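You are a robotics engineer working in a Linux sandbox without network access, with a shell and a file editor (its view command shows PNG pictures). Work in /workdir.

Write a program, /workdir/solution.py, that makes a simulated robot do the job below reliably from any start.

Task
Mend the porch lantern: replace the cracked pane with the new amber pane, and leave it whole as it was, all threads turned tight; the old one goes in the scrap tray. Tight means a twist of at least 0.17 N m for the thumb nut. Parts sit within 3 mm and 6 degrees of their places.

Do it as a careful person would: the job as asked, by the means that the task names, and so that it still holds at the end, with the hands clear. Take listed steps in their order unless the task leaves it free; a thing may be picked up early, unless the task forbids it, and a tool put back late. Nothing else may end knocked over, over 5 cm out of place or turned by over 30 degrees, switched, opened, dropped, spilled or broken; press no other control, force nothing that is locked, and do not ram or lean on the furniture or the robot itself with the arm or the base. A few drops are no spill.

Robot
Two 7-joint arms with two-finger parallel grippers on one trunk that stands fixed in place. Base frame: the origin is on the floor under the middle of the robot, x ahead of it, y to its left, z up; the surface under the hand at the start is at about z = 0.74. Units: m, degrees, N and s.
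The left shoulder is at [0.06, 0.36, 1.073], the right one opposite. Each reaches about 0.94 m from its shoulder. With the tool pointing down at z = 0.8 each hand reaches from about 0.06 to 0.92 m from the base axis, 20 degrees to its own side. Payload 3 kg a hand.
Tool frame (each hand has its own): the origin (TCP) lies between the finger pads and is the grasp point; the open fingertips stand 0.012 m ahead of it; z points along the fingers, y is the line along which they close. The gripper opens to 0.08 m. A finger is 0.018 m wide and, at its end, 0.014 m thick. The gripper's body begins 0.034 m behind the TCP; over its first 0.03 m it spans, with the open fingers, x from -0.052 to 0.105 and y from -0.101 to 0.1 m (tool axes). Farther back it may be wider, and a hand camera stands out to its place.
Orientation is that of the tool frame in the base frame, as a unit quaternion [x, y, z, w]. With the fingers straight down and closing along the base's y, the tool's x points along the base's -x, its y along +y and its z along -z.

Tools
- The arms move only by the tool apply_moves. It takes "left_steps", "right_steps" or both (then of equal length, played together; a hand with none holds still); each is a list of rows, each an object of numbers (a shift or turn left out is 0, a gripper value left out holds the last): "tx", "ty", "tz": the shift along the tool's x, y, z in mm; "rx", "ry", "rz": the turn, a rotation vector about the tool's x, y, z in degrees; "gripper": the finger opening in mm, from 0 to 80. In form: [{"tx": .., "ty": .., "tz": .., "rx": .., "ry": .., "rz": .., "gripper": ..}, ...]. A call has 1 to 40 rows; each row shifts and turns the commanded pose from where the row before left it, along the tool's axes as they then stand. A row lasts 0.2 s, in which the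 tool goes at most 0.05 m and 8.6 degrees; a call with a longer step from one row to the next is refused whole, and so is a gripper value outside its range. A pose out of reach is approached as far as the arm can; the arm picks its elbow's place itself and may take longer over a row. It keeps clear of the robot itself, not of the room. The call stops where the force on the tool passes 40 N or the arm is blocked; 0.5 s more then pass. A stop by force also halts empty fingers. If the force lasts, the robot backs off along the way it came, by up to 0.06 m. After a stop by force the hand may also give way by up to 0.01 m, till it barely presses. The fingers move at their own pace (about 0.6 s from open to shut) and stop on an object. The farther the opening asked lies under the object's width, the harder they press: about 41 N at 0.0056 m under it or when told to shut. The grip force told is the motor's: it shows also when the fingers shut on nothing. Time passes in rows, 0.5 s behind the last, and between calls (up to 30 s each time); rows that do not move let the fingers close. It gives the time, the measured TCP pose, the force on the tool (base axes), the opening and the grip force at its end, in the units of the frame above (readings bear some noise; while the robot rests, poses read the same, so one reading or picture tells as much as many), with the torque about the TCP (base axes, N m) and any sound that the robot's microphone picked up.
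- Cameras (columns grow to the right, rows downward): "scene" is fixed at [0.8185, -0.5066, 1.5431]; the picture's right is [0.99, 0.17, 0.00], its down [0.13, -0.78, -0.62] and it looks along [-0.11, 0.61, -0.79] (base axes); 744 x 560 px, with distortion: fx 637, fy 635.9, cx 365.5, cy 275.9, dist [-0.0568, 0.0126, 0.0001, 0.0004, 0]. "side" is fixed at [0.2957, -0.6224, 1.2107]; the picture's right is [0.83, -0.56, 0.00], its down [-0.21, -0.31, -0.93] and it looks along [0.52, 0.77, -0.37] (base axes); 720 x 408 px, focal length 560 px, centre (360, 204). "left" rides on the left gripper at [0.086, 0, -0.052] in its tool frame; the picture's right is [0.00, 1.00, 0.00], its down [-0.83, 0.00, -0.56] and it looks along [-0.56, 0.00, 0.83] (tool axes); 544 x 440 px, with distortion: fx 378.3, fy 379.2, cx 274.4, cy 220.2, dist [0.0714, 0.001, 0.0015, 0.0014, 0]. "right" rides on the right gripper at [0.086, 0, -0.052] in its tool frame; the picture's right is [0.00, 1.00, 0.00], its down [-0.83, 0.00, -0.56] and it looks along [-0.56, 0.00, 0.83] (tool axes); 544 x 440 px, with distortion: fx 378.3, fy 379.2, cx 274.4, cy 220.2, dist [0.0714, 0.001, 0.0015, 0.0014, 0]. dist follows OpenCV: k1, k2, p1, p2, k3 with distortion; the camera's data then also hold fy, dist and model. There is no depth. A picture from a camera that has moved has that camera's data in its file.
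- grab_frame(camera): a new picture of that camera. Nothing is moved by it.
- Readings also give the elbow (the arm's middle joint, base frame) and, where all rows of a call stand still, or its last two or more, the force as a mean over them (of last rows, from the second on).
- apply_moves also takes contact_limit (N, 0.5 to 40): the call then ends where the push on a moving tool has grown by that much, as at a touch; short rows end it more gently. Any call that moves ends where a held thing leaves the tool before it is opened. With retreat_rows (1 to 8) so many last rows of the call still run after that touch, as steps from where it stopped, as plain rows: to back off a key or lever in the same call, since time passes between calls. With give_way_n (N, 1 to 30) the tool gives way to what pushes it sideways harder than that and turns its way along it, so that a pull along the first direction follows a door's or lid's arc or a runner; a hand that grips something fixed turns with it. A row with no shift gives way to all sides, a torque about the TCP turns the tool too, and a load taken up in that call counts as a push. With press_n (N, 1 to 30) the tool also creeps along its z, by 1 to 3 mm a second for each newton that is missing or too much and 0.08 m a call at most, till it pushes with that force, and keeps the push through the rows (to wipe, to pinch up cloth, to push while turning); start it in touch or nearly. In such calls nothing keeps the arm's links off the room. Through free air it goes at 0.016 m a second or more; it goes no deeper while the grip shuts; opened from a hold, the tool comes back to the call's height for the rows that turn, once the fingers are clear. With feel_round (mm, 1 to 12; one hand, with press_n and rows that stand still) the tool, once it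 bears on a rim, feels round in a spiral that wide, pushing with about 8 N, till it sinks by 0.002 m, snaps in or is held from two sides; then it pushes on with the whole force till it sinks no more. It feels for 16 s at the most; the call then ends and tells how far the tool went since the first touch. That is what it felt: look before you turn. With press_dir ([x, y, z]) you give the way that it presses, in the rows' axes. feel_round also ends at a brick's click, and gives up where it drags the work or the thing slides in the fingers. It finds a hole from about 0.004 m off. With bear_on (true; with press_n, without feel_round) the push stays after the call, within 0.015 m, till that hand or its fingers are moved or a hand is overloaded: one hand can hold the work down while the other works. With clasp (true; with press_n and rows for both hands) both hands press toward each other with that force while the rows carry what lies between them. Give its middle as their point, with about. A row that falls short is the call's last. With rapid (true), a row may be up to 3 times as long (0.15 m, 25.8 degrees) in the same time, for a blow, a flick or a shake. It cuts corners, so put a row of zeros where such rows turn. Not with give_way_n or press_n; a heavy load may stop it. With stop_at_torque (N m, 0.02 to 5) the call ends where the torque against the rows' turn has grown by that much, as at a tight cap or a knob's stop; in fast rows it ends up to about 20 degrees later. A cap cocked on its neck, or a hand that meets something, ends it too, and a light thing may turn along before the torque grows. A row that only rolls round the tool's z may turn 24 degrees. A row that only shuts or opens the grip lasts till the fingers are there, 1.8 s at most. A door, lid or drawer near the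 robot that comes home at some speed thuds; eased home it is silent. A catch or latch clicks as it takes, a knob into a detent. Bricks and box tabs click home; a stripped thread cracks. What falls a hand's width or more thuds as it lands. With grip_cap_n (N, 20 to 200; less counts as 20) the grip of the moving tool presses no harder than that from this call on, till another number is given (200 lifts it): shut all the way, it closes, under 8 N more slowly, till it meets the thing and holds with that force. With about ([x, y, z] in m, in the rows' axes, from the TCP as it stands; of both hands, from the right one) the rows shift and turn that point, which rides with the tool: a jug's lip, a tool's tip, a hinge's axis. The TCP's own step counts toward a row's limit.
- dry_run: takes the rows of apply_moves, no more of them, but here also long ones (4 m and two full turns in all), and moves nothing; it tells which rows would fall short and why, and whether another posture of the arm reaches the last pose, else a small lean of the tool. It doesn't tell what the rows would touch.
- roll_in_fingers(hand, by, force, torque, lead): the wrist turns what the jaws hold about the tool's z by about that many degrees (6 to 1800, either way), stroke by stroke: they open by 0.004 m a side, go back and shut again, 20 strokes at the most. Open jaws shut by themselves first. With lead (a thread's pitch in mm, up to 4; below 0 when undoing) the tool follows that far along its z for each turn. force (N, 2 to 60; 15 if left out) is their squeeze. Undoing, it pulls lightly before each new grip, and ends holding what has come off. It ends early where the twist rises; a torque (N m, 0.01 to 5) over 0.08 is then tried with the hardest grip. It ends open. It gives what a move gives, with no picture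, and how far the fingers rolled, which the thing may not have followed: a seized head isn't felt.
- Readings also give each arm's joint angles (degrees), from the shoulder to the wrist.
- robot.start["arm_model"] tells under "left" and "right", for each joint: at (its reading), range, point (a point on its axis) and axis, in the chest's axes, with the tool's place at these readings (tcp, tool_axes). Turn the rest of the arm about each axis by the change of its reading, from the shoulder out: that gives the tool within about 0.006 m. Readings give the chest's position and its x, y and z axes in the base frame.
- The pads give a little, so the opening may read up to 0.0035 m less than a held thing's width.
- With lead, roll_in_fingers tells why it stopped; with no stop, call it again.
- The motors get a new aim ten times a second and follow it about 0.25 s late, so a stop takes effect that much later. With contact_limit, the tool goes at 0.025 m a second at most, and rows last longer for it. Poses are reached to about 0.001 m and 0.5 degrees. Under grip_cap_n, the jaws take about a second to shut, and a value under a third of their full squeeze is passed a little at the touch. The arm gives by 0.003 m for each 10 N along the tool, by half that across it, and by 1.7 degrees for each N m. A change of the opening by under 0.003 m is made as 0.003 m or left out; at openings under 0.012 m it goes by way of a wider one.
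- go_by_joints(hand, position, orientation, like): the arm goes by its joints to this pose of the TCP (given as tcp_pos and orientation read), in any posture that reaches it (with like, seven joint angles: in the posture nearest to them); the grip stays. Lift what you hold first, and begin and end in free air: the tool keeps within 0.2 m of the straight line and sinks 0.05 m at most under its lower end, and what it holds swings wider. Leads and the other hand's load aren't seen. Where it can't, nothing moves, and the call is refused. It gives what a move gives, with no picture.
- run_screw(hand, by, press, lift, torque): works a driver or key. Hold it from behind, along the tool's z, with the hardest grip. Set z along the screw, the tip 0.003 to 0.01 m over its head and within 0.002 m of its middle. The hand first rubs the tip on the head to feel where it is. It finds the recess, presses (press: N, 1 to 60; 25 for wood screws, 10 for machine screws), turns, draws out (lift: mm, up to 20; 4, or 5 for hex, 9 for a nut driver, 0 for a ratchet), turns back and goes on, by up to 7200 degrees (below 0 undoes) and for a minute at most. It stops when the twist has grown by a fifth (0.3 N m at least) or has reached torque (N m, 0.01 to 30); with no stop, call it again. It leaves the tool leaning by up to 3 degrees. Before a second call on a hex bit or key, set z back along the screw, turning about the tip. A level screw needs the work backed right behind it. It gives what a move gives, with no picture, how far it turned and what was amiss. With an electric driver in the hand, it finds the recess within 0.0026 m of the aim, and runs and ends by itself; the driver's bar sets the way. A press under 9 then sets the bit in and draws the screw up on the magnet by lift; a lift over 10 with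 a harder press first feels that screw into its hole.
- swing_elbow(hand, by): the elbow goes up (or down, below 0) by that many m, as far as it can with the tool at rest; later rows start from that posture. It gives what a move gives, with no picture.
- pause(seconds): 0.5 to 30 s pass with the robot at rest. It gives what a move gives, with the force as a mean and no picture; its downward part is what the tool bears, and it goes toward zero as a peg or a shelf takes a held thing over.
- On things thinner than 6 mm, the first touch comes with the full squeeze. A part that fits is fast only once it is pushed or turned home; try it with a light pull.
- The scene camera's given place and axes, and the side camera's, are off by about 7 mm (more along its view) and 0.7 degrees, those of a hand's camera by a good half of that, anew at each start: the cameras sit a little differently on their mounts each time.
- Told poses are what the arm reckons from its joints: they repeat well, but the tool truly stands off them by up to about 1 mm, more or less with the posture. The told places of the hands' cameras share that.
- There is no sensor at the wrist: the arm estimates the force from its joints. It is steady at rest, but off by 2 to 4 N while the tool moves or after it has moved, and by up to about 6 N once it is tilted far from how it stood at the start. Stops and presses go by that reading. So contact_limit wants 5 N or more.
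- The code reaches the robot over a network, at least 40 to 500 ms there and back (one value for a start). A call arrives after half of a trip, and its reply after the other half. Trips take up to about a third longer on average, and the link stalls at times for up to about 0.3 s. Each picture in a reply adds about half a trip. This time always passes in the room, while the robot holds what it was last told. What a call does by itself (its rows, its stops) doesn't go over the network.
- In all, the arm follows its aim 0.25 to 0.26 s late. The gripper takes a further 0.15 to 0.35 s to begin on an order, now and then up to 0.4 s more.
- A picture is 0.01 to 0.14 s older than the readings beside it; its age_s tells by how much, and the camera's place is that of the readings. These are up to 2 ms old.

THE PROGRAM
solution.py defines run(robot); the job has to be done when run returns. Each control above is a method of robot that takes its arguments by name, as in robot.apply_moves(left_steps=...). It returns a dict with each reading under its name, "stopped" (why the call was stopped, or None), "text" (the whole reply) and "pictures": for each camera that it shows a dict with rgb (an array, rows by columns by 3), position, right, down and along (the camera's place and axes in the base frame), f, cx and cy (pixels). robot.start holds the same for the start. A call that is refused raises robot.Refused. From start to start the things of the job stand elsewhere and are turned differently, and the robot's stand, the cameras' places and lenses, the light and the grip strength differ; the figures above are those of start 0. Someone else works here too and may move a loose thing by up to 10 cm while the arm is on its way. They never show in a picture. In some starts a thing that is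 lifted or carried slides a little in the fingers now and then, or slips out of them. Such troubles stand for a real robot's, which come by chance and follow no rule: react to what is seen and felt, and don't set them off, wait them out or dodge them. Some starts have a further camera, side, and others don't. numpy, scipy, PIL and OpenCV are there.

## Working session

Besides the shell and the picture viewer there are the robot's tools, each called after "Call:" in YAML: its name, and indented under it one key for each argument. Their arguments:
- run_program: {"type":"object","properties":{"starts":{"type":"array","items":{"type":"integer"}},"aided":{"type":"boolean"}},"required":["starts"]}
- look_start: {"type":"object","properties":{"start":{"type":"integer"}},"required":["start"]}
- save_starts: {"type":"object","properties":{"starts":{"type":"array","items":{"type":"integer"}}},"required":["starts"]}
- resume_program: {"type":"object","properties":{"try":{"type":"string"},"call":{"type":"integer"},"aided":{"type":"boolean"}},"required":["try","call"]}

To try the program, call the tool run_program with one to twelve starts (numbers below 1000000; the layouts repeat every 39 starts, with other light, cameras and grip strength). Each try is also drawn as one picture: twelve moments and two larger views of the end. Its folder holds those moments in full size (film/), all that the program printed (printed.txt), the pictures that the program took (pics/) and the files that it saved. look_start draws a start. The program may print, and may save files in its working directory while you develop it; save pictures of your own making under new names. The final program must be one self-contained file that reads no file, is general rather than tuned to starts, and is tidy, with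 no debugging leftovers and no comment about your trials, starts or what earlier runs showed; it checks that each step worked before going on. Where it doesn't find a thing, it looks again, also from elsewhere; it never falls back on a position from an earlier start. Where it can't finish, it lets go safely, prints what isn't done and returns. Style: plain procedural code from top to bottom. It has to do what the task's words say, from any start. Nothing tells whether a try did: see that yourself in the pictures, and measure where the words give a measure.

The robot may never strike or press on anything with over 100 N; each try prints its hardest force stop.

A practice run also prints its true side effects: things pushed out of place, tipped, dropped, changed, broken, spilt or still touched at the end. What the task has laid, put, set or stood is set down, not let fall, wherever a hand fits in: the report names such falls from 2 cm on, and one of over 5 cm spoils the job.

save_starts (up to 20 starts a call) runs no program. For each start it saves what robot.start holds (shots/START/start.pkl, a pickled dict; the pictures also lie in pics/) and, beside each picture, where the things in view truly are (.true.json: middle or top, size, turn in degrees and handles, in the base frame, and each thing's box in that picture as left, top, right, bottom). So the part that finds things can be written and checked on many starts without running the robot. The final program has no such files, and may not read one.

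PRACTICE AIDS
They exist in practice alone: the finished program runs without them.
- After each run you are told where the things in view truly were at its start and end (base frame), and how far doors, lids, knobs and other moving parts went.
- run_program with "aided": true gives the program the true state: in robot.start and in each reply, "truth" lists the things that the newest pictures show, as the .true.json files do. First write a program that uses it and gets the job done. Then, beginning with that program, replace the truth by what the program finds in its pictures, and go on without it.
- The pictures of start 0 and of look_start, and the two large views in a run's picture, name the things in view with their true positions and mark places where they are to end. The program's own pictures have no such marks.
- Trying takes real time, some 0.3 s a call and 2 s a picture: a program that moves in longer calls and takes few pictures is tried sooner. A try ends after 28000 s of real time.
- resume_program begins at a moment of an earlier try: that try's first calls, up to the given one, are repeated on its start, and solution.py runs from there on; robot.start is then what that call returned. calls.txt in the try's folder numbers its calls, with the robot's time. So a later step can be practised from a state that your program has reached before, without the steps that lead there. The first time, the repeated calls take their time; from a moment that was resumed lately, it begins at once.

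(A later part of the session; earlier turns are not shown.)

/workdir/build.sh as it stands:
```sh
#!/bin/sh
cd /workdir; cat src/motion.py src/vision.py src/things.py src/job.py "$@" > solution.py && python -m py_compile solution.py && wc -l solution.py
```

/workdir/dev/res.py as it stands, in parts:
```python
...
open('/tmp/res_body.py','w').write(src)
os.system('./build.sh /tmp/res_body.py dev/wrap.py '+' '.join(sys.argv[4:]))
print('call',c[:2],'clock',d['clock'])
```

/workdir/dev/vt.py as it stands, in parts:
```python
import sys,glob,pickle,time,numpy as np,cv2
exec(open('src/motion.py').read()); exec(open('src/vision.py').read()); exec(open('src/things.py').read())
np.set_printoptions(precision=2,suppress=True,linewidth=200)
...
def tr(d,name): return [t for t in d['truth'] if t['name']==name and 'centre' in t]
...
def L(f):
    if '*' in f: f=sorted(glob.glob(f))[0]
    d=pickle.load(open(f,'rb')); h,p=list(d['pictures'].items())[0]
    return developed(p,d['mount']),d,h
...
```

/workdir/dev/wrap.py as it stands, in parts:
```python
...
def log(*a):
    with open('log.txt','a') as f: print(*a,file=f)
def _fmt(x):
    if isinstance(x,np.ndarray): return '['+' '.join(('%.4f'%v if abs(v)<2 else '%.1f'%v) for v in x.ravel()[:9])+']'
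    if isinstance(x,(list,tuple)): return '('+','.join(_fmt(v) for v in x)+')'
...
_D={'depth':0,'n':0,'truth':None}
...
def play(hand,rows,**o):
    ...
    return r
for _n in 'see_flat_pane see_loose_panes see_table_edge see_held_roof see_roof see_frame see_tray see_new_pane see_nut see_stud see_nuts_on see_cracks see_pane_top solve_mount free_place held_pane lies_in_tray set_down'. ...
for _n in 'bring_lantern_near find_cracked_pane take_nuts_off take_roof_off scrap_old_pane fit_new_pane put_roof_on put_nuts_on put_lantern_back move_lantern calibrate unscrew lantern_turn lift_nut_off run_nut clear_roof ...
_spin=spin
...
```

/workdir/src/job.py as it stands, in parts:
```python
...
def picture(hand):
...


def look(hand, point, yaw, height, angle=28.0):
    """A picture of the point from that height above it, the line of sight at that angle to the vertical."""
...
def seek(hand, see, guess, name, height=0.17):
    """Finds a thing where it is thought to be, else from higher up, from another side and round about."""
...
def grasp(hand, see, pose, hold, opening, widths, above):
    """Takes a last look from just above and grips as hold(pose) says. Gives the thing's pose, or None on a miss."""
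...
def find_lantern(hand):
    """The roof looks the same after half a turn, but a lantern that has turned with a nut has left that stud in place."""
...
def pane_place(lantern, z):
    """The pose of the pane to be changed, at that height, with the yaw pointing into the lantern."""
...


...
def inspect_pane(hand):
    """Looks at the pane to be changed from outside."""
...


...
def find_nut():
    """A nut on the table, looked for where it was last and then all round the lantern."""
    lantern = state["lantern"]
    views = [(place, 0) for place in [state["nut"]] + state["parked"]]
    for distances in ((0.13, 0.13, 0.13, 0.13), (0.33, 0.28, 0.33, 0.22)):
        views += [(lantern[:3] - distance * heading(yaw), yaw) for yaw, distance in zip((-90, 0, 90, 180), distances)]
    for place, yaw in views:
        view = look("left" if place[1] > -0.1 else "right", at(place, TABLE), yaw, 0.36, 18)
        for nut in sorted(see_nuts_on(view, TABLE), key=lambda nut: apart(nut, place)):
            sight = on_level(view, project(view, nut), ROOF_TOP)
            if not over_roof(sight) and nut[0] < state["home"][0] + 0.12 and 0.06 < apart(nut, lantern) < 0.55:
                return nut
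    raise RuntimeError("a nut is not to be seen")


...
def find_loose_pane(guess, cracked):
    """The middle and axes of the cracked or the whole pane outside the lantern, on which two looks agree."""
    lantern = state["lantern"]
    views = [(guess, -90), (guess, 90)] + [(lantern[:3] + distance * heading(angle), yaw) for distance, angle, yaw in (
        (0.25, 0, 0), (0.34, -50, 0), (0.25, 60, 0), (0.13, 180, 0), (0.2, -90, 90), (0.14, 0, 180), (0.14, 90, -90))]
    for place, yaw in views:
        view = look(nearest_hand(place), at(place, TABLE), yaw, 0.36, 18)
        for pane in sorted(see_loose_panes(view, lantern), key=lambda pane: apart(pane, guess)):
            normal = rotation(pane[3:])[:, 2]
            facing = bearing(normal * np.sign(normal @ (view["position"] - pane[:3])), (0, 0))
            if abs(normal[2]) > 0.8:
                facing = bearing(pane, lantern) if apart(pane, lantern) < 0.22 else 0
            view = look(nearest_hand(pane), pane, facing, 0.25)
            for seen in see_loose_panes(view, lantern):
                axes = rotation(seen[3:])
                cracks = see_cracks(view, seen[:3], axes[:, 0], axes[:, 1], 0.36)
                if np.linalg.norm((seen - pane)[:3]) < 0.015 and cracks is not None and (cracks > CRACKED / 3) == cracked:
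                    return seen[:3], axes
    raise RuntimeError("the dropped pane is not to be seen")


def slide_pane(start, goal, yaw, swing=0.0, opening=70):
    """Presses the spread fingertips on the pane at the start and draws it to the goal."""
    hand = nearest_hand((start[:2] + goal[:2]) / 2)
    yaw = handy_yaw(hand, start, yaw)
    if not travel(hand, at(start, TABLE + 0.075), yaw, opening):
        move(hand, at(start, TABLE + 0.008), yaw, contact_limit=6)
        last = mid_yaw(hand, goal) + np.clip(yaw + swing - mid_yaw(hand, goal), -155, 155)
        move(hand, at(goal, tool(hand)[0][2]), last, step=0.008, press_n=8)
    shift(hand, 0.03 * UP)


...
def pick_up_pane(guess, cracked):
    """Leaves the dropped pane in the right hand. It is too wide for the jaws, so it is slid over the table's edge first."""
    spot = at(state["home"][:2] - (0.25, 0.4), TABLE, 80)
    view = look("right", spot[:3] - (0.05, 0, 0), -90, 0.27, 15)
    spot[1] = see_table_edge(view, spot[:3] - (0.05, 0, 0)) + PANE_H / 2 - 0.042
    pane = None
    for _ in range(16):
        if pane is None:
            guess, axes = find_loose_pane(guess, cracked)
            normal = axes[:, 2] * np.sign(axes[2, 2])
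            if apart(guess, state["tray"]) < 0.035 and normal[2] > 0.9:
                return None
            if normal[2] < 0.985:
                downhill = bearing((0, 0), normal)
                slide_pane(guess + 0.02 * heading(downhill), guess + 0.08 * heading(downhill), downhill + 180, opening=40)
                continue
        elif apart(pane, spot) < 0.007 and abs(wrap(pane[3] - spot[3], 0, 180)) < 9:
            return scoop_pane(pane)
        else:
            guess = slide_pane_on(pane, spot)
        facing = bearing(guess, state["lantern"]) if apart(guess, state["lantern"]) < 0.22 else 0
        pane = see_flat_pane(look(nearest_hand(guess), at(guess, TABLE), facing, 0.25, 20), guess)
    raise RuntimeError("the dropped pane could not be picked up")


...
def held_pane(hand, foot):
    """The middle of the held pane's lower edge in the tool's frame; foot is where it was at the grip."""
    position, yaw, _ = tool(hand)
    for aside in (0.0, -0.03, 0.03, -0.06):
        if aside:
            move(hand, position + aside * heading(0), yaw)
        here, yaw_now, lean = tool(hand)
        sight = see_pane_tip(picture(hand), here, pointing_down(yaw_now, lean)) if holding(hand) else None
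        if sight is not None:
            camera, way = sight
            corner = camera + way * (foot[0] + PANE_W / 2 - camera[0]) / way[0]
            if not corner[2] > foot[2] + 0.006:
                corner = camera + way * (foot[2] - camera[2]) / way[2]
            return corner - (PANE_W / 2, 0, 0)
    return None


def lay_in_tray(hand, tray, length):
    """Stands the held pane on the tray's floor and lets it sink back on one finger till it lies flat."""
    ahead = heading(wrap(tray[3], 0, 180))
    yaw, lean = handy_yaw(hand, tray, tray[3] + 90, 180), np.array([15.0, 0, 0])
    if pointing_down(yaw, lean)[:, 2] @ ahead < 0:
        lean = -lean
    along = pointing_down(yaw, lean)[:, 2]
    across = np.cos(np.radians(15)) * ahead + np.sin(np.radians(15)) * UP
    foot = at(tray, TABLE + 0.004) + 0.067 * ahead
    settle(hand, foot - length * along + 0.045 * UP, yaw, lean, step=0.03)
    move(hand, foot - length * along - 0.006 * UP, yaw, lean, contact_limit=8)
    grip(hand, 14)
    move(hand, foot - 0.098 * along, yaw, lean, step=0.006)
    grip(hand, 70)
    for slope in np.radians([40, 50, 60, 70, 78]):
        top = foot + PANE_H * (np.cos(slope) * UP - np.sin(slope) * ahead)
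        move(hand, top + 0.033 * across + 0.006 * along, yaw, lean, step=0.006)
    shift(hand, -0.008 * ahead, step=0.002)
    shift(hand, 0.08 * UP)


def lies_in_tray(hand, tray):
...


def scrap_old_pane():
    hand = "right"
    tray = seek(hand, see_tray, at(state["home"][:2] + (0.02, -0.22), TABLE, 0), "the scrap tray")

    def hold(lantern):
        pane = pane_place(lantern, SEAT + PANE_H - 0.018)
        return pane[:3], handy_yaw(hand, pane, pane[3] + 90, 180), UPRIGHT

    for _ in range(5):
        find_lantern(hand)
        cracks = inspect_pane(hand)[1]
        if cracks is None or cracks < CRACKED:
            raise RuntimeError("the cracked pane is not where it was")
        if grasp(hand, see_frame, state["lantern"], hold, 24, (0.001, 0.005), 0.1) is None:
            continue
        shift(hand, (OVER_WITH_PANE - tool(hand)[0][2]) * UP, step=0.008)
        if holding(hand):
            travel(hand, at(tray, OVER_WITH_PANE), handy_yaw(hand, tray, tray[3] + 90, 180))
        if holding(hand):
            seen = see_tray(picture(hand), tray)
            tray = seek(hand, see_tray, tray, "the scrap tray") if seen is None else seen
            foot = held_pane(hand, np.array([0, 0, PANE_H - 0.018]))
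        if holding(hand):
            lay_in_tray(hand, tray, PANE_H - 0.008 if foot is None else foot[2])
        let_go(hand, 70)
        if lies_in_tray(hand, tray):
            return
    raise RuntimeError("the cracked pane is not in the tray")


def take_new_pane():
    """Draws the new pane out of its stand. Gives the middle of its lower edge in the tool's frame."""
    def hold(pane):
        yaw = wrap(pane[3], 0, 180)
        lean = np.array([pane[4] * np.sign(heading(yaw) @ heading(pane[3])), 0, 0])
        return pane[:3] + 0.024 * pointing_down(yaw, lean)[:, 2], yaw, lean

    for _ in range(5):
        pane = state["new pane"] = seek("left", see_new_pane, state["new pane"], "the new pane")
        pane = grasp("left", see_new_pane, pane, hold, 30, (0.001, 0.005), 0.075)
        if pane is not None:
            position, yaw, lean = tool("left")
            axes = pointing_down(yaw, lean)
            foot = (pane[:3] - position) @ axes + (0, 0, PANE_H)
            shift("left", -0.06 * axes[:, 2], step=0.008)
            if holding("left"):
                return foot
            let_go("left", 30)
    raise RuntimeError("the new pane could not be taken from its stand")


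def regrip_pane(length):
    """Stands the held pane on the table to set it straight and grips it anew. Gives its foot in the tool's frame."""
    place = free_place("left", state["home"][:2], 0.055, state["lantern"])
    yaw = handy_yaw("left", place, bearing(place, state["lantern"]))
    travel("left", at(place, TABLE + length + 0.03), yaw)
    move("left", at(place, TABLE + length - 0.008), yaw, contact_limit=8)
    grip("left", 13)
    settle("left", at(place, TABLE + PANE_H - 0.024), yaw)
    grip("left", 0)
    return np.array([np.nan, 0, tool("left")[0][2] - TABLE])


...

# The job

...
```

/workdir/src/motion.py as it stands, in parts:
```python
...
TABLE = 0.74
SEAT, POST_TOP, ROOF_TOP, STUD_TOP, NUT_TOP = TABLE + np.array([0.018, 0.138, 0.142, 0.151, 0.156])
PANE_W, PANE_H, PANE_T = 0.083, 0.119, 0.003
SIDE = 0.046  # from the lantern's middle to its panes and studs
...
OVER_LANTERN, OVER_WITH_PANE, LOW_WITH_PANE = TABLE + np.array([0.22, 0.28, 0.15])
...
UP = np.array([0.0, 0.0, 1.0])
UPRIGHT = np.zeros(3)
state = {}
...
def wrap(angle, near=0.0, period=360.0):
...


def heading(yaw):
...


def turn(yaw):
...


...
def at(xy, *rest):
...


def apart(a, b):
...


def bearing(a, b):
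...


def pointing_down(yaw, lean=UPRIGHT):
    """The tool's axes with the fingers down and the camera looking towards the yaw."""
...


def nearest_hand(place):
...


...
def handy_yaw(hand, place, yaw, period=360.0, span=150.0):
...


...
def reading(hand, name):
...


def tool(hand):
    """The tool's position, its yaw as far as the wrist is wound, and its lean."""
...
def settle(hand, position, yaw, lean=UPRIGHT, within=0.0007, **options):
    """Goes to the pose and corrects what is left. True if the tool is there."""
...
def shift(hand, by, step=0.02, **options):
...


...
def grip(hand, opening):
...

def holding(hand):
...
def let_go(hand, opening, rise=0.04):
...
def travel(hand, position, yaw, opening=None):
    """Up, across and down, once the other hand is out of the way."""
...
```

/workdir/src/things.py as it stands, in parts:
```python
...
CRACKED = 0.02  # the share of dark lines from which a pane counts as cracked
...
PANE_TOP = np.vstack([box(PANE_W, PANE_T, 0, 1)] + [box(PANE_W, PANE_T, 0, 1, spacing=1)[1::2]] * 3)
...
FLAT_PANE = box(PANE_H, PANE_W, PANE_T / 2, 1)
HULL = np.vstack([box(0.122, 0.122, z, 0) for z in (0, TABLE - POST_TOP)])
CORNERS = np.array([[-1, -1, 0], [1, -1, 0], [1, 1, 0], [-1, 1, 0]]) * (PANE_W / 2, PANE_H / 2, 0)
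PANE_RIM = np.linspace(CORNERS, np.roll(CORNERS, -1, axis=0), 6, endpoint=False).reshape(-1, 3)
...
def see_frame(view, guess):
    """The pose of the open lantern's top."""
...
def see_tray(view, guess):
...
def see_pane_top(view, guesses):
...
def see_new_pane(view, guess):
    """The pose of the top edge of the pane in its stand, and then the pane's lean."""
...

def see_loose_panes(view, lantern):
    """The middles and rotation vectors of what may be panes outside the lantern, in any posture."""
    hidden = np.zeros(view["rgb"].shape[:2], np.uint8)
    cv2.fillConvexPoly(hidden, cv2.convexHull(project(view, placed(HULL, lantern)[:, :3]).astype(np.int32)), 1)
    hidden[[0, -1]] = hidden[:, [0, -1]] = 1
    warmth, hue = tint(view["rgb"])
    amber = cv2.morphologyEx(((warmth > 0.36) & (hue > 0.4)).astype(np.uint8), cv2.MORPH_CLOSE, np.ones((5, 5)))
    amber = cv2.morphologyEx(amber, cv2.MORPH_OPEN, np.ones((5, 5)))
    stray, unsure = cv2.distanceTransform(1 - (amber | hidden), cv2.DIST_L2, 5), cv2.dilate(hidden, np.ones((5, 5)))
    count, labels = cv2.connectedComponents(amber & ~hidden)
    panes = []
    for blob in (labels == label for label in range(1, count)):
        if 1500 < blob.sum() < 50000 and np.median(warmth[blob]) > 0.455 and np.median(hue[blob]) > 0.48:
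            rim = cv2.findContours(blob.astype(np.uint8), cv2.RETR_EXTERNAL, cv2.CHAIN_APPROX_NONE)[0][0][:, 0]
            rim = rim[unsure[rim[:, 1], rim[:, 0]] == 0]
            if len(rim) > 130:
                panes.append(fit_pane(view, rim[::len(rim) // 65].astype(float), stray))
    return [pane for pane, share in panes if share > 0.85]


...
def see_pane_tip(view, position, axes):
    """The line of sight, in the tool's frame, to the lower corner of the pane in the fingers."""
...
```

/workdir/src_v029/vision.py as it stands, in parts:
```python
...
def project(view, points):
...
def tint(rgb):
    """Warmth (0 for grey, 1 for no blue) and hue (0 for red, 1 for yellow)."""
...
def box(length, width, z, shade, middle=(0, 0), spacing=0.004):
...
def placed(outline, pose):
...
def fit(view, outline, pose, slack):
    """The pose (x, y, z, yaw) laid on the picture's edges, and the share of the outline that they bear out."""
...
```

```bash
cd /workdir && cat runs/039_start17/log.txt | cut -c1-170
```

```text
> pick_up_pane t595 [0.6310 -0.0180 0.7400] True
 see_table_edge #1 -0.254
 > find_loose_pane t603 [0.6310 -0.0180 0.7400] True
  see_loose_panes #2 ()
  see_loose_panes #3 ([0.6721 0.2285 0.7452 182.4 -6.8 2.2])
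  straighten l 3.6s [ 34 -36 -57 128 -31  75  -9] [-27 -17  -7 130  -2  67 -32] [ 0.  1. -0.] 
  see_loose_panes #4 ([0.6699 0.2306 0.7417 6.2 179.8 0.3676])
  see_cracks #4 0.1065
 find_loose_pane #4 ([0.6699 0.2306 0.7417],[-0.9976 0.0686 0.0010 0.0686 0.9976 0.0041 -0.0008 0.0041 -1.0000])
 see_flat_pane #5 [0.6707 0.2307 0.7402 86.0] q1.00 T:pane d[0.7, -0.3] z0.741 y176 t90
 > slide_pane t627 [0.6707 0.2307 0.7402] [0.6529 0.1769] 30.44 0 70
  ! t639 l [0.6705 0.2309 0.7552] y30 w0.0699 the force on the tool changed by as much as was aske
 see_flat_pane #6 [0.6554 0.1771 0.7402 85.9] q1.00 T:pane d[0.4, -0.9] z0.741 y176 t90
 > slide_pane t650 [0.6554 0.1771 0.8780] [0.6067 0.0460] 200.3 -40 70
  straighten l 3.6s [ -20   27   41  106  -22   55 -129] [  14   17    2  103   -1   60 -142] [ 0.  1. 60.] 
  ! t664 l [0.6552 0.1773 0.7552] y-160 w0.0699 the force on the tool changed by as much as was aske
 see_flat_pane #7 [0.6092 0.0463 0.7401 46.3] q1.00 T:pane d[1.2, -0.7] z0.741 y137 t90
 > slide_pane t672 [0.6092 0.0463 0.8780] [0.5740 -0.0086] 160.6 -22.61 70
  ! t683 l [0.6091 0.0462 0.7552] y-199 w0.0699 the force on the tool changed by as much as was aske
 straighten l 3.0s [  17   42   19  106  -22   35 -172] [  16   18   22  103   -8   60 -181] [  1.   0. 241.] 
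 see_flat_pane #8 [0.5776 -0.0072 0.7401 24.3] q1.00 T:pane d[1.6, -0.2] z0.741 y114 t90
 > slide_pane t701 [0.5776 -0.0072 0.7401] [0.5280 -0.1615] 139.2 55.69 70
  ! t712 r [0.5786 -0.0065 0.7553] y139 w0.0703 the force on the tool changed by as much as was aske
 straighten r 3.9s [  -8   29   26  133  -33   24 -149] [  22   -3    1  131    0   53 -172] [  1.  -1. 238.] 
 see_flat_pane #9 [0.5282 -0.1624 0.7402 80.4] q1.00 T:pane d[1.2, 0.6] z0.741 y171 t90
 > slide_pane t728 [0.5282 -0.1624 0.7402] [0.4280 -0.2365] 106.2 -0.3503 70
  ! t742 r [0.5278 -0.1624 0.7553] y106 w0.0699 the force on the tool changed by as much as was aske
 see_flat_pane #10 [0.4290 -0.2361 0.7402 80.2] q1.00 T:pane d[1.0, -0.1] z0.741 y171 t90
 > scoop_pane t752 [0.4290 -0.2361 0.7402 80.2]
 scoop_pane #10 [0.0000 0.0000 0.0970]
pick_up_pane #10 [0.0000 0.0000 0.0970]
held_pane #11 [-0.0001 0.0007 0.0970]
```

View /workdir/runs/039_start17/film.png

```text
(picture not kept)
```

```bash
cd /workdir && python - <<'E'
p='src/things.py'; s=open(p).read()
s=s.replace('''def see_loose_panes(view, lantern):
    """The middles and rotation vectors of what may be panes outside the lantern, in any posture."""
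    hidden = np.zeros(view["rgb"].shape[:2], np.uint8)
    cv2.fillConvexPoly(hidden, cv2.convexHull(project(view, placed(HULL, lantern)[:, :3]).astype(np.int32)), 1)
    hidden[[0, -1]] = hidden[:, [0, -1]] = 1
    warmth, hue = tint(view["rgb"])
    amber = cv2.morphologyEx(((warmth > 0.36) & (hue > 0.4)).astype(np.uint8), cv2.MORPH_CLOSE, np.ones((5, 5)))
    amber = cv2.morphologyEx(amber, cv2.MORPH_OPEN, np.ones((5, 5)))
''','''def see_loose_panes(view, walls):
    """The middles and rotation vectors of what may be panes, in any posture, other than the lantern's walls."""
    hidden = np.zeros(view["rgb"].shape[:2], np.uint8)
    for wall in walls:
        cv2.fillConvexPoly(hidden, cv2.convexHull(project(view, placed(WALL_HULL, wall)[:, :3]).astype(np.int32)), 1)
    hidden[[0, -1]] = hidden[:, [0, -1]] = 1
    warmth, hue = tint(view["rgb"])
    amber = (warmth > 0.36) & (hue > 0.4) & (warmth * view["rgb"][..., 0] > 0.5 * np.median(view["rgb"]))
    amber = cv2.morphologyEx(amber.astype(np.uint8), cv2.MORPH_CLOSE, np.ones((5, 5)))
    amber = cv2.morphologyEx(amber, cv2.MORPH_OPEN, np.ones((5, 5)))
''')
s=s.replace("HULL = np.vstack([box(0.122, 0.122, z, 0) for z in (0, TABLE - POST_TOP)])","WALL_HULL = np.vstack([box(0.016, 0.1, z, 0, (SIDE, 0)) for z in (0, SEAT - POST_TOP)])")
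open(p,'w').write(s)

p='src/job.py'; s=open(p).read()
s=s.replace('''    lantern = state["lantern"]
    views = [(guess, -90), (guess, 90)] + [(lantern[:3] + distance * heading(angle), yaw) for distance, angle, yaw in (
        (0.25, 0, 0), (0.34, -50, 0), (0.25, 60, 0), (0.13, 180, 0), (0.2, -90, 90), (0.14, 0, 180), (0.14, 90, -90))]
''','''    lantern = state["lantern"]
    walls = [lantern + (0, 0, 0, state["side"] + yaw) for yaw in (-90, 0, 90)]
    views = [(guess, -90), (guess, 90)] + [(lantern[:3] + distance * heading(angle), yaw) for distance, angle, yaw in (
        (0.1, 0, 180), (0.25, 0, 0), (0.34, -50, 0), (0.25, 60, 0), (0.13, 180, 0), (0.2, -90, 90), (0.14, 90, -90))]
''')
s=s.replace("see_loose_panes(view, lantern)","see_loose_panes(view, walls)")
s=s.replace('''def slide_pane(start,''','''def tip_pane_over(middle, axes):
    """Pinches the top of a pane that stands or leans, and lets it tip over where there is room."""
    lantern = state["lantern"][:3]
    yaw = wrap(bearing((0, 0), axes[:, 2]) + 90, bearing(middle, lantern), 180)
    hand = nearest_hand(middle) if apart(middle, lantern) > 0.25 else "left" if wrap(yaw) < 0 else "right"
    rim = middle + PANE_RIM @ axes.T
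    ahead, aside, _ = ((lantern - rim) @ turn(yaw)).T
    heights = np.maximum(rim[:, 2] - 0.012, np.where((ahead > 0.115) | (np.abs(aside) > 0.17), TABLE, STUD_TOP - 0.032))
    best = np.argmax(4 * rim[:, 2] - 3 * heights - 0.1 * apart(rim.T, middle))
    yaw = handy_yaw(hand, middle, yaw, 360 if apart(middle, lantern) < 0.25 else 180)
    travel(hand, at(rim[best], OVER_LANTERN), yaw, 30)
    move(hand, at(rim[best], heights[best]), yaw, contact_limit=7)
    if 0.001 < grip(hand, 0) < 0.007:
        place = lantern + 0.22 * heading(0)
        shift(hand, 0.04 * UP, step=0.005)
        move(hand, at(place, tool(hand)[0][2]), yaw, step=0.015, contact_limit=7)
        move(hand, at(place, TABLE + 0.06), handy_yaw(hand, place, 90, 180), contact_limit=6)
        grip(hand, 14)
        shift(hand, 0.04 * heading(0), step=0.004)
    let_go(hand, 30)
    return tool(hand)[0]


def slide_pane(start,''')
s=s.replace('''            if apart(guess, state["tray"]) < 0.035 and normal[2] > 0.9:
                return None
''','''            if apart(guess, state["tray"]) < 0.035 and normal[2] > 0.9:
                return None
            if normal[2] < 0.75:
                guess = tip_pane_over(guess, axes)
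                continue
''')
a=s.index('def scrap_old_pane():'); b=s.index('def take_new_pane():')
s=s[:a]+'''def seated_pane(hand):
    """The share of dark lines in the pane that sits in the slots, or None if none does."""
    find_lantern(hand)
    view, cracks = inspect_pane(hand)
    top = pane_place(state["lantern"], SEAT + PANE_H) + (0, 0, 0, 90)
    seen = see_pane_top(view, [top])
    return cracks if seen is not None and abs((seen - top)[:3] @ heading(top[3] + 90)) < 0.002 else None


def take_old_pane():
    """Draws the cracked pane out of its slots. Gives the middle of its lower edge in the tool's frame."""
    def hold(lantern):
        pane = pane_place(lantern, SEAT + PANE_H - 0.018)
        return pane[:3], handy_yaw("right", pane, pane[3] + 90, 180), UPRIGHT

    if grasp("right", see_frame, state["lantern"], hold, 24, (0.001, 0.005), 0.1) is not None:
        shift("right", (OVER_WITH_PANE - tool("right")[0][2]) * UP, step=0.008)
    return np.array([0, 0, PANE_H - 0.018])


def scrap_old_pane():
    hand, lost_at = "right", state["lantern"]
    tray = state["tray"] = seek(hand, see_tray, at(state["home"][:2] + (0.02, -0.22), TABLE, 0), "the scrap tray")
    for _ in range(7):
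        cracks = seated_pane(hand)
        if cracks is not None and cracks < CRACKED:
            raise RuntimeError("the cracked pane is not where it was")
        foot = pick_up_pane(lost_at, True) if cracks is None else take_old_pane()
        for before in (0.14, 0.0):
            if holding(hand):
                over = at(tray[:3] - before * heading(wrap(tray[3], 0, 180)), LOW_WITH_PANE)
                move(hand, over, handy_yaw(hand, tray, tray[3] + 90, 180), step=0.03)
        if holding(hand):
            seen = see_tray(picture(hand), tray)
            tray = state["tray"] = seek(hand, see_tray, tray, "the scrap tray") if seen is None else seen
            seen = held_pane(hand, foot)
            lay_in_tray(hand, tray, foot[2] + 0.01 if seen is None else seen[2])
        lost_at = tool(hand)[0]
        let_go(hand, 70)
        if lies_in_tray(hand, tray):
            return
    raise RuntimeError("the cracked pane is not in the tray")


'''+s[b:]
s=s.replace('''    settle(hand, foot - length * along + 0.045 * UP, yaw, lean, step=0.03)
    move(hand, foot - length * along - 0.006 * UP, yaw, lean, contact_limit=8)
''','''    for rise, options in ((0.04, {"step": 0.02}), (-0.006, {"contact_limit": 8})):
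        if holding(hand):
            move(hand, foot - length * along + rise * UP, yaw, lean, **options)
    if not holding(hand):
        return
''')
s=s.replace('''            shift("left", -0.06 * axes[:, 2], step=0.008)
            if holding("left"):
                return foot
            let_go("left", 30)
''','''            shift("left", -0.06 * axes[:, 2], step=0.008)
            return foot
''')
a=s.index('def regrip_pane(length):'); b=s.index('# The job')
s=s[:a]+'''def regrip_pane(hand, length):
    """Stands the held pane on the table to set it straight and grips it anew. Gives its foot in the tool's frame."""
    place = state["lantern"][:3] + 0.22 * heading(0)
    yaw = handy_yaw(hand, place, 90, 180)
    if not travel(hand, at(place, TABLE + length + 0.03), yaw):
        move(hand, at(place, TABLE + length - 0.008), yaw, contact_limit=8)
    if holding(hand):
        grip(hand, 13)
        settle(hand, at(place, TABLE + PANE_H - 0.024), yaw)
        grip(hand, 0)
        length = tool(hand)[0][2] - TABLE
        shift(hand, 0.04 * UP)
    return np.array([np.nan, 0, length])


def lower_into_slots(hand, foot):
    """Lines the held pane up with its slots and lowers it to its seat. False if it catches on the way."""
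    for height, descend in ((STUD_TOP + 0.03, False), (POST_TOP + 0.005, True)):
        for checked in (False, True):
            slot = pane_place(state["lantern"], height)
            yaw = handy_yaw(hand, slot, slot[3] - 90, 180)
            goal = slot[:3] - pointing_down(yaw) @ foot
            if descend and not checked and move(hand, goal, yaw, contact_limit=7):
                return False
            if not settle(hand, goal, yaw, within=0.0004) or not holding(hand):
                return False
            if not checked:
                seen = see_frame(picture(hand), state["lantern"])
                if seen is None or apart(seen, state["lantern"]) > 0.008:
                    return False
                state["lantern"] = seen
    shift(hand, -0.007 * UP, step=0.002)
    wiggle = [(0, 1), (0, -1), (0, -1), (0, 1), (1, 1), (0, -1), (0, -1), (-1, 0), (-1, 0), (0, 1), (0, 1), (1, -1)]
    play(hand, [{"tx": along, "ty": 1.6 * across} for along, across in wiggle])
    if shift(hand, -0.012 * UP, contact_limit=7):
        return False
    shift(hand, (max(SEAT + foot[2] - 0.002, STUD_TOP - 0.032) - tool(hand)[0][2]) * UP, contact_limit=12)
    return True


def fit_new_pane():
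    state["new pane"] = at(state["home"][:2] + (0, 0.16), TABLE + 0.127, 0)
    find_lantern("left")
    hand, foot = "left", take_new_pane()
    for _ in range(9):
        slot = pane_place(state["lantern"], OVER_WITH_PANE)
        if holding(hand):
            move(hand, slot[:3] - 0.085 * heading(slot[3]), handy_yaw(hand, slot, slot[3] - 90, 180), step=0.03)
        seen = held_pane(hand, foot)
        if (seen is None or not lower_into_slots(hand, seen)) and holding(hand):
            shift(hand, (OVER_WITH_PANE - tool(hand)[0][2]) * UP, step=0.008)
            find_lantern(hand)
            foot = regrip_pane(hand, foot[2] if seen is None else seen[2])
            continue
        lost_at = tool(hand)[0]
        let_go(hand, 24)
        if seated_pane(hand) is not None:
            return
        if see_new_pane(look("left", state["new pane"], 0, 0.17), state["new pane"]) is not None:
            hand, foot = "left", take_new_pane()
        else:
            hand, foot = "right", pick_up_pane(lost_at, False)
    raise RuntimeError("the new pane would not go into its slots")


'''+s[b:]
s=s.replace('''    for aside in (0.0, -0.03, 0.03, -0.06):
        if aside:
            move(hand, position + aside * heading(0), yaw)
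        here, yaw_now, lean = tool(hand)
        sight = see_pane_tip(picture(hand), here, pointing_down(yaw_now, lean)) if holding(hand) else None
''','''    for aside in (0.0, 0.03, -0.03, 0.06):
        if aside and holding(hand):
            move(hand, position + aside * heading(0), yaw)
        here, yaw_now, lean = tool(hand)
        sight = see_pane_tip(picture(hand), here, pointing_down(yaw_now, lean)) if holding(hand) else None
''')
open(p,'w').write(s)
p='dev/wrap.py'; s=open(p).read()
s=s.replace("scoop_pane'","scoop_pane tip_pane_over take_old_pane'").replace("'see_flat_pane see_loose","'seated_pane see_flat_pane see_loose")
open(p,'w').write(s)
E
cat > dev/inject.py <<'E'


# ---- development: open the fingers once at a chosen point of a pane's way, to practise the recovery ----
_move=move
def move(hand,position,yaw=None,lean=UPRIGHT,step=0.04,opening=None,**o):
    f=sys._getframe(1); names=[]
    while f: names.append(f.f_code.co_name); f=f.f_back
    for d in DROPS:
        if d[0] in names[:2] and holding(hand) and reading(hand,'gripper_width')<0.006:
            d[1]-=1
            if d[1]==0:
                here,y0,l0=tool(hand); a=d[2]; y1=y0 if yaw is None else yaw
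                _p=globals()['play']
                def pl(h,rows,**k):
                    n=max(int(round(a*len(rows))),1); rows=rows[:n]+[{}]*3; rows[max(n-2,0)]=dict(rows[max(n-2,0)],gripper=25); return _p(h,rows)
                globals()['play']=pl; _move(hand,position,yaw,lean,step); globals()['play']=_p
                state['shut'][hand]=False; log('INJECTED DROP',d,_fmt(tool(hand)[0])); return True
    return _move(hand,position,yaw,lean,step,opening,**o)
_flp=find_loose_pane
def find_loose_pane(g,c):
    try: return _flp(g,c)
    finally: log('   truth',[(t['name'][:5],t['centre'],t['tilt'],t['foot_top_z']) for t in _D['truth'] or [] if t['name'] in('amber pane','cracked pane') and 'centre' in t and abs(t['centre'][2]-0.817)>0.001])
E
cat > /tmp/t1.py <<'E'
exec(open('dev/vt.py').read())
for r in sorted(glob.glob('runs/01[89]*')+glob.glob('runs/029*')):
    fs=sorted(glob.glob(r+'/*.pkl'))
    for i,f in enumerate(fs):
        if 'inspect_pane' in f and 'scrap_old' in fs[min(i+1,len(fs)-1)]:
            v,d,h=L(f); T=tr(d,'cracked pane')[0]; top=at(T['centre'],SEAT+PANE_H,T['yaw'])
            p,q=fit(v,PANE_TOP,top,0.0002); print(r[5:],'%.2f'%q,see_pane_top(v,[top]) is not None,end=' | ')
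E
python /tmp/t1.py; grep -E 'solve_mount|free_place|side' runs/029_start24/log.txt; sed -n 84,100p runs/029_start24/log.txt | cut -c1-120
```

```text
018_start10 0.92 True | 018_start11 0.92 True | 018_start12 0.00 False | 018_start13 0.92 True | 018_start14 0.92 True | 018_start15 0.92 True | 018_start16 0.92 True | 018_start9 0.92 True | 019_start12 0.92 True | 019_start16 0.92 True | 019_start17 0.92 True | 019_start18 0.92 True | 019_start19 0.92 True | 019_start20 0.92 True | 029_start17 0.96 True | 029_start2 0.90 True | 029_start21 0.98 True | 029_start24 0.98 True |   solve_mount #10 ([-0.0003 -0.0035 0.0009 -0.1950 0.4566 0.1784],[0.6778 -0.0561 0.8780 -0.2683])
 free_place #11 [0.4428 -0.0500]
  solve_mount #21 ([-0.0003 -0.0034 0.0007 -0.1365 0.4243 0.3682],[0.4424 -0.0506 0.8780 -0.4387])
  solve_mount #28 ([0.0025 0.0018 -0.0021 0.1546 -0.0141 -0.0365],[0.4418 -0.0496 0.8780 -0.1829])
 free_place #35 [0.4328 0.1900]
 free_place #41 [0.3608 0.1740]
 free_place #47 [0.3608 -0.2390]
 free_place #109 [0.6778 -0.0561]
 see_frame #52 [0.4408 -0.0551 0.8781 -176.3] q0.88 T:frame d[-0.2, -1.1] z0.815 y94 t0
 see_cracks #53 0.1064
 see_frame #54 [0.4414 -0.0554 0.8782 -176.4] q0.78 T:frame d[0.4, -1.4] z0.815 y94 t0
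 grasp ok t578 [0.4872 -0.0530 0.8589] w0.0024
 see_tray #55 [0.7072 -0.2921 0.7397 -0.4440] q0.84 T:tray d[-0.8, -2.1] z0.752 y-90 t0
 held_pane #56 [-0.0005 0.0001 0.1010]
 > lay_in_tray t586 right [0.7072 -0.2921 0.7397 -0.4440] 0.101
  ! t593 r [0.7485 -0.2932 0.8414] y89 w0.0024 the force on the tool changed by as much as was aske
 lies_in_tray #57 True
> fit_new_pane t612
 straighten l 3.3s [ 33 -35 -56 128 -30  75 -10] [-27 -17  -7 130  -2  68 -32] [-0.  0. -0.] 
 see_frame #58 [0.4401 -0.0542 0.8781 -176.1] q0.74 T:frame d[-0.9, -0.2] z0.815 y94 t0
 > take_new_pane t623
  straighten l 4.3s [  2  10  46 121  -9  52  54] [ 44   4   4 119   0  57  48] [ 1.  1. 45.] 
   see_pane_top #59 [0.6732 0.2177 0.8670 -1.5567]
   see_pane_top #59 None
   see_pane_top #59 None
```

```bash
cd /workdir && ls && cat build.sh && wc -l src/* && cat src/motion.py
```

```text
__pycache__
build.sh
dev
mont.py
pics
runs
shots
solution.py
src
src_v019
src_v029
start0
summ.py
v
#!/bin/sh
cd /workdir; cat src/motion.py src/vision.py src/things.py src/job.py "$@" > solution.py && python -m py_compile solution.py && wc -l solution.py
  891 src/job.py
  202 src/motion.py
  216 src/things.py
  183 src/vision.py
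 1492 total
"""Mends the porch lantern: thumb nuts and roof off, cracked pane into the tray, new pane in, roof and nuts on.

Lengths are in m, angles in degrees and finger openings in mm. A pose is (x, y, z, yaw) in the base frame.
"""
import cv2
import numpy as np
from scipy.ndimage import map_coordinates
from scipy.optimize import least_squares
from scipy.spatial.transform import Rotation

TABLE = 0.74
SEAT, POST_TOP, ROOF_TOP, STUD_TOP, NUT_TOP = TABLE + np.array([0.018, 0.138, 0.142, 0.151, 0.156])
PANE_W, PANE_H, PANE_T = 0.083, 0.119, 0.003
SIDE = 0.046  # from the lantern's middle to its panes and studs
KNOB = 0.038  # the grip on the knob, above the roof's underside
NUT_GRIP = TABLE + 0.1615  # the lowest grip on a nut at which the gripper's body clears the knob
THREAD = 2190  # a nut's turn from tight to free
STROKE = 288
OVER_LANTERN, OVER_WITH_PANE, LOW_WITH_PANE = TABLE + np.array([0.22, 0.28, 0.15])
ELBOW_ROOM = 0.19  # from the lantern's middle to where a hand can work on the table
SHOULDER = {"left": np.array([0.06, 0.36]), "right": np.array([0.06, -0.36])}
REST = {"left": np.array([0.44, 0.62, 1.12]), "right": np.array([0.48, -0.6, 1.12])}
UP = np.array([0.0, 0.0, 1.0])
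UPRIGHT = np.zeros(3)

state = {}


# Geometry

def wrap(angle, near=0.0, period=360.0):
    return (angle - near + period / 2) % period - period / 2 + near


def heading(yaw):
    return np.array([np.cos(np.radians(yaw)), np.sin(np.radians(yaw)), 0.0])


def turn(yaw):
    return np.column_stack([heading(yaw), heading(yaw + 90), UP])


def rotation(vector):
    return Rotation.from_rotvec(vector, degrees=True).as_matrix()


def at(xy, *rest):
    return np.array([xy[0], xy[1], *rest], float)


def apart(a, b):
    return np.hypot(a[0] - b[0], a[1] - b[1])


def bearing(a, b):
    return np.degrees(np.arctan2(b[1] - a[1], b[0] - a[0]))


def pointing_down(yaw, lean=UPRIGHT):
    """The tool's axes with the fingers down and the camera looking towards the yaw."""
    return turn(yaw) @ np.diag([-1.0, 1.0, -1.0]) @ rotation(lean)


def nearest_hand(place):
    return min(SHOULDER, key=lambda hand: apart(SHOULDER[hand], place))


def mid_yaw(hand, place):
    """The middle of the wrist's range at that place."""
    return bearing(SHOULDER[hand], place) + (-45 if hand == "left" else 45)


def handy_yaw(hand, place, yaw, period=360.0, span=150.0):
    middle = mid_yaw(hand, place)
    return np.clip(wrap(yaw, middle, period), middle - span, middle + span)


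# Moving the hands. The moves return True if they were stopped.

def reading(hand, name):
    return state["now"][hand + "_" + name]


def tool(hand):
    """The tool's position, its yaw as far as the wrist is wound, and its lean."""
    position = np.array(reading(hand, "tcp_pos"), float)
    axes = Rotation.from_quat(reading(hand, "orientation")).as_matrix()
    wrist = reading(hand, "joint angles")[6] * (1 if hand == "left" else -1)
    yaw = np.degrees(np.arctan2(-axes[0, 1] - axes[1, 0], axes[1, 1] - axes[0, 0]))
    yaw = wrap(yaw, wrist + bearing(SHOULDER[hand], position))
    return position, yaw, Rotation.from_matrix(pointing_down(yaw).T @ axes).as_rotvec(degrees=True)


def play(hand, rows, **options):
    rows = [{key: float(value) for key, value in row.items()} for row in rows]
    for first in range(0, len(rows), 40):
        state["now"] = state["robot"].apply_moves(**{hand + "_steps": rows[first:first + 40]}, **options)
        if state["now"]["stopped"]:
            return True
    return False


def move(hand, position, yaw=None, lean=UPRIGHT, step=0.04, opening=None, **options):
    start, first_yaw, first_lean = tool(hand)
    way, swing, tip = position - start, 0.0 if yaw is None else yaw - first_yaw, lean - first_lean
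    count = int(max(np.linalg.norm(way) / step, np.hypot(swing, np.linalg.norm(tip)) / 7.5)) + 1
    rows, axes = [], pointing_down(first_yaw, first_lean)
    for part in np.arange(1, count + 1) / count:
        goal = pointing_down(first_yaw + part * swing, first_lean + part * tip)
        values = [*axes.T @ way * 1000 / count, *Rotation.from_matrix(axes.T @ goal).as_rotvec(degrees=True)]
        rows.append(dict(zip(("tx", "ty", "tz", "rx", "ry", "rz"), values)))
        axes = goal
    if opening is not None:
        rows[0]["gripper"] = opening
    return play(hand, rows, **options)


def settle(hand, position, yaw, lean=UPRIGHT, within=0.0007, **options):
    """Goes to the pose and corrects what is left. True if the tool is there."""
    if move(hand, position, yaw, lean, **options):
        return False
    for _ in range(8):
        here, yaw_now, lean_now = tool(hand)
        if np.linalg.norm(here - position) < within and np.linalg.norm([yaw_now - yaw, *lean_now - lean]) < 0.45:
            return True
        if move(hand, here + 0.6 * (position - here), yaw_now + 0.6 * (yaw - yaw_now), lean_now + 0.6 * (lean - lean_now)):
            return False
    return np.linalg.norm(tool(hand)[0] - position) < 0.003


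def shift(hand, by, step=0.02, **options):
    count = int(np.linalg.norm(by) / step) + 1
    values = pointing_down(*tool(hand)[1:]).T @ by * 1000 / count
    return play(hand, [dict(zip(("tx", "ty", "tz"), values))] * count, **options)


def spin(hand, degrees, rate=24.0, **options):
    """Rolls the tool about its own axis, anticlockwise from above."""
    count = int(abs(degrees) / rate - 1e-6) + 1
    return play(hand, [{"rz": -degrees / count}] * count, **options)


def feel_round(hand, width):
    play(hand, [{}] * 3, press_n=8, feel_round=width)


def grip(hand, opening):
    play(hand, [{"gripper": opening}])
    state["shut"][hand] = opening == 0
    return reading(hand, "gripper_width")


def holding(hand):
    return state["shut"][hand] and reading(hand, "gripper_width") > 0.001


def let_go(hand, opening, rise=0.04):
    grip(hand, opening)
    shift(hand, rise * UP)


def safe_height(hand):
    return OVER_WITH_PANE if holding(hand) and reading(hand, "gripper_width") < 0.006 else OVER_LANTERN


def straighten(hand):
    """Brings the elbow back over the arm once it has wandered, so that the wrist has its full range."""
    joints = reading(hand, "joint angles")
    if abs(joints[2]) < 40 and abs(joints[1] * np.sin(np.radians(joints[2]))) < 12:
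        return
    here, yaw, _ = tool(hand)
    move(hand, at(here, max(here[2], OVER_WITH_PANE)), yaw)
    sense, ahead = 1 if hand == "left" else -1, bearing(SHOULDER[hand], here)
    like = [-sense * ahead, joints[1] * np.cos(np.radians(joints[2])), 0, joints[3], 0, joints[5], sense * (yaw - ahead)]
    try:
        state["now"] = state["robot"].go_by_joints(hand=hand, position=reading(hand, "tcp_pos"),
                                                   orientation=reading(hand, "orientation"), like=[float(a) for a in like])
    except state["robot"].Refused:
        state["now"] = state["robot"].swing_elbow(hand=hand, by=0.1)


def travel(hand, position, yaw, opening=None):
    """Up, across and down, once the other hand is out of the way."""
    if state["working"] not in (None, hand):
        rest(state["working"])
    state["working"] = hand
    if opening is not None:
        state["shut"][hand] = False
    if not holding(hand):
        straighten(hand)
    here, yaw_now, _ = tool(hand)
    safe, step = safe_height(hand), 0.03 if holding(hand) else 0.045
    if here[2] < safe - 0.005 and move(hand, at(here, safe), yaw_now, step=step):
        return True
    if move(hand, at(position, max(position[2], safe)), yaw, step=step, opening=opening):
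        return True
    return position[2] < safe - 0.005 and move(hand, position, yaw, contact_limit=12)


def rest(hand):
    travel(hand, REST[hand], 0.0)
    state["working"] = None
```

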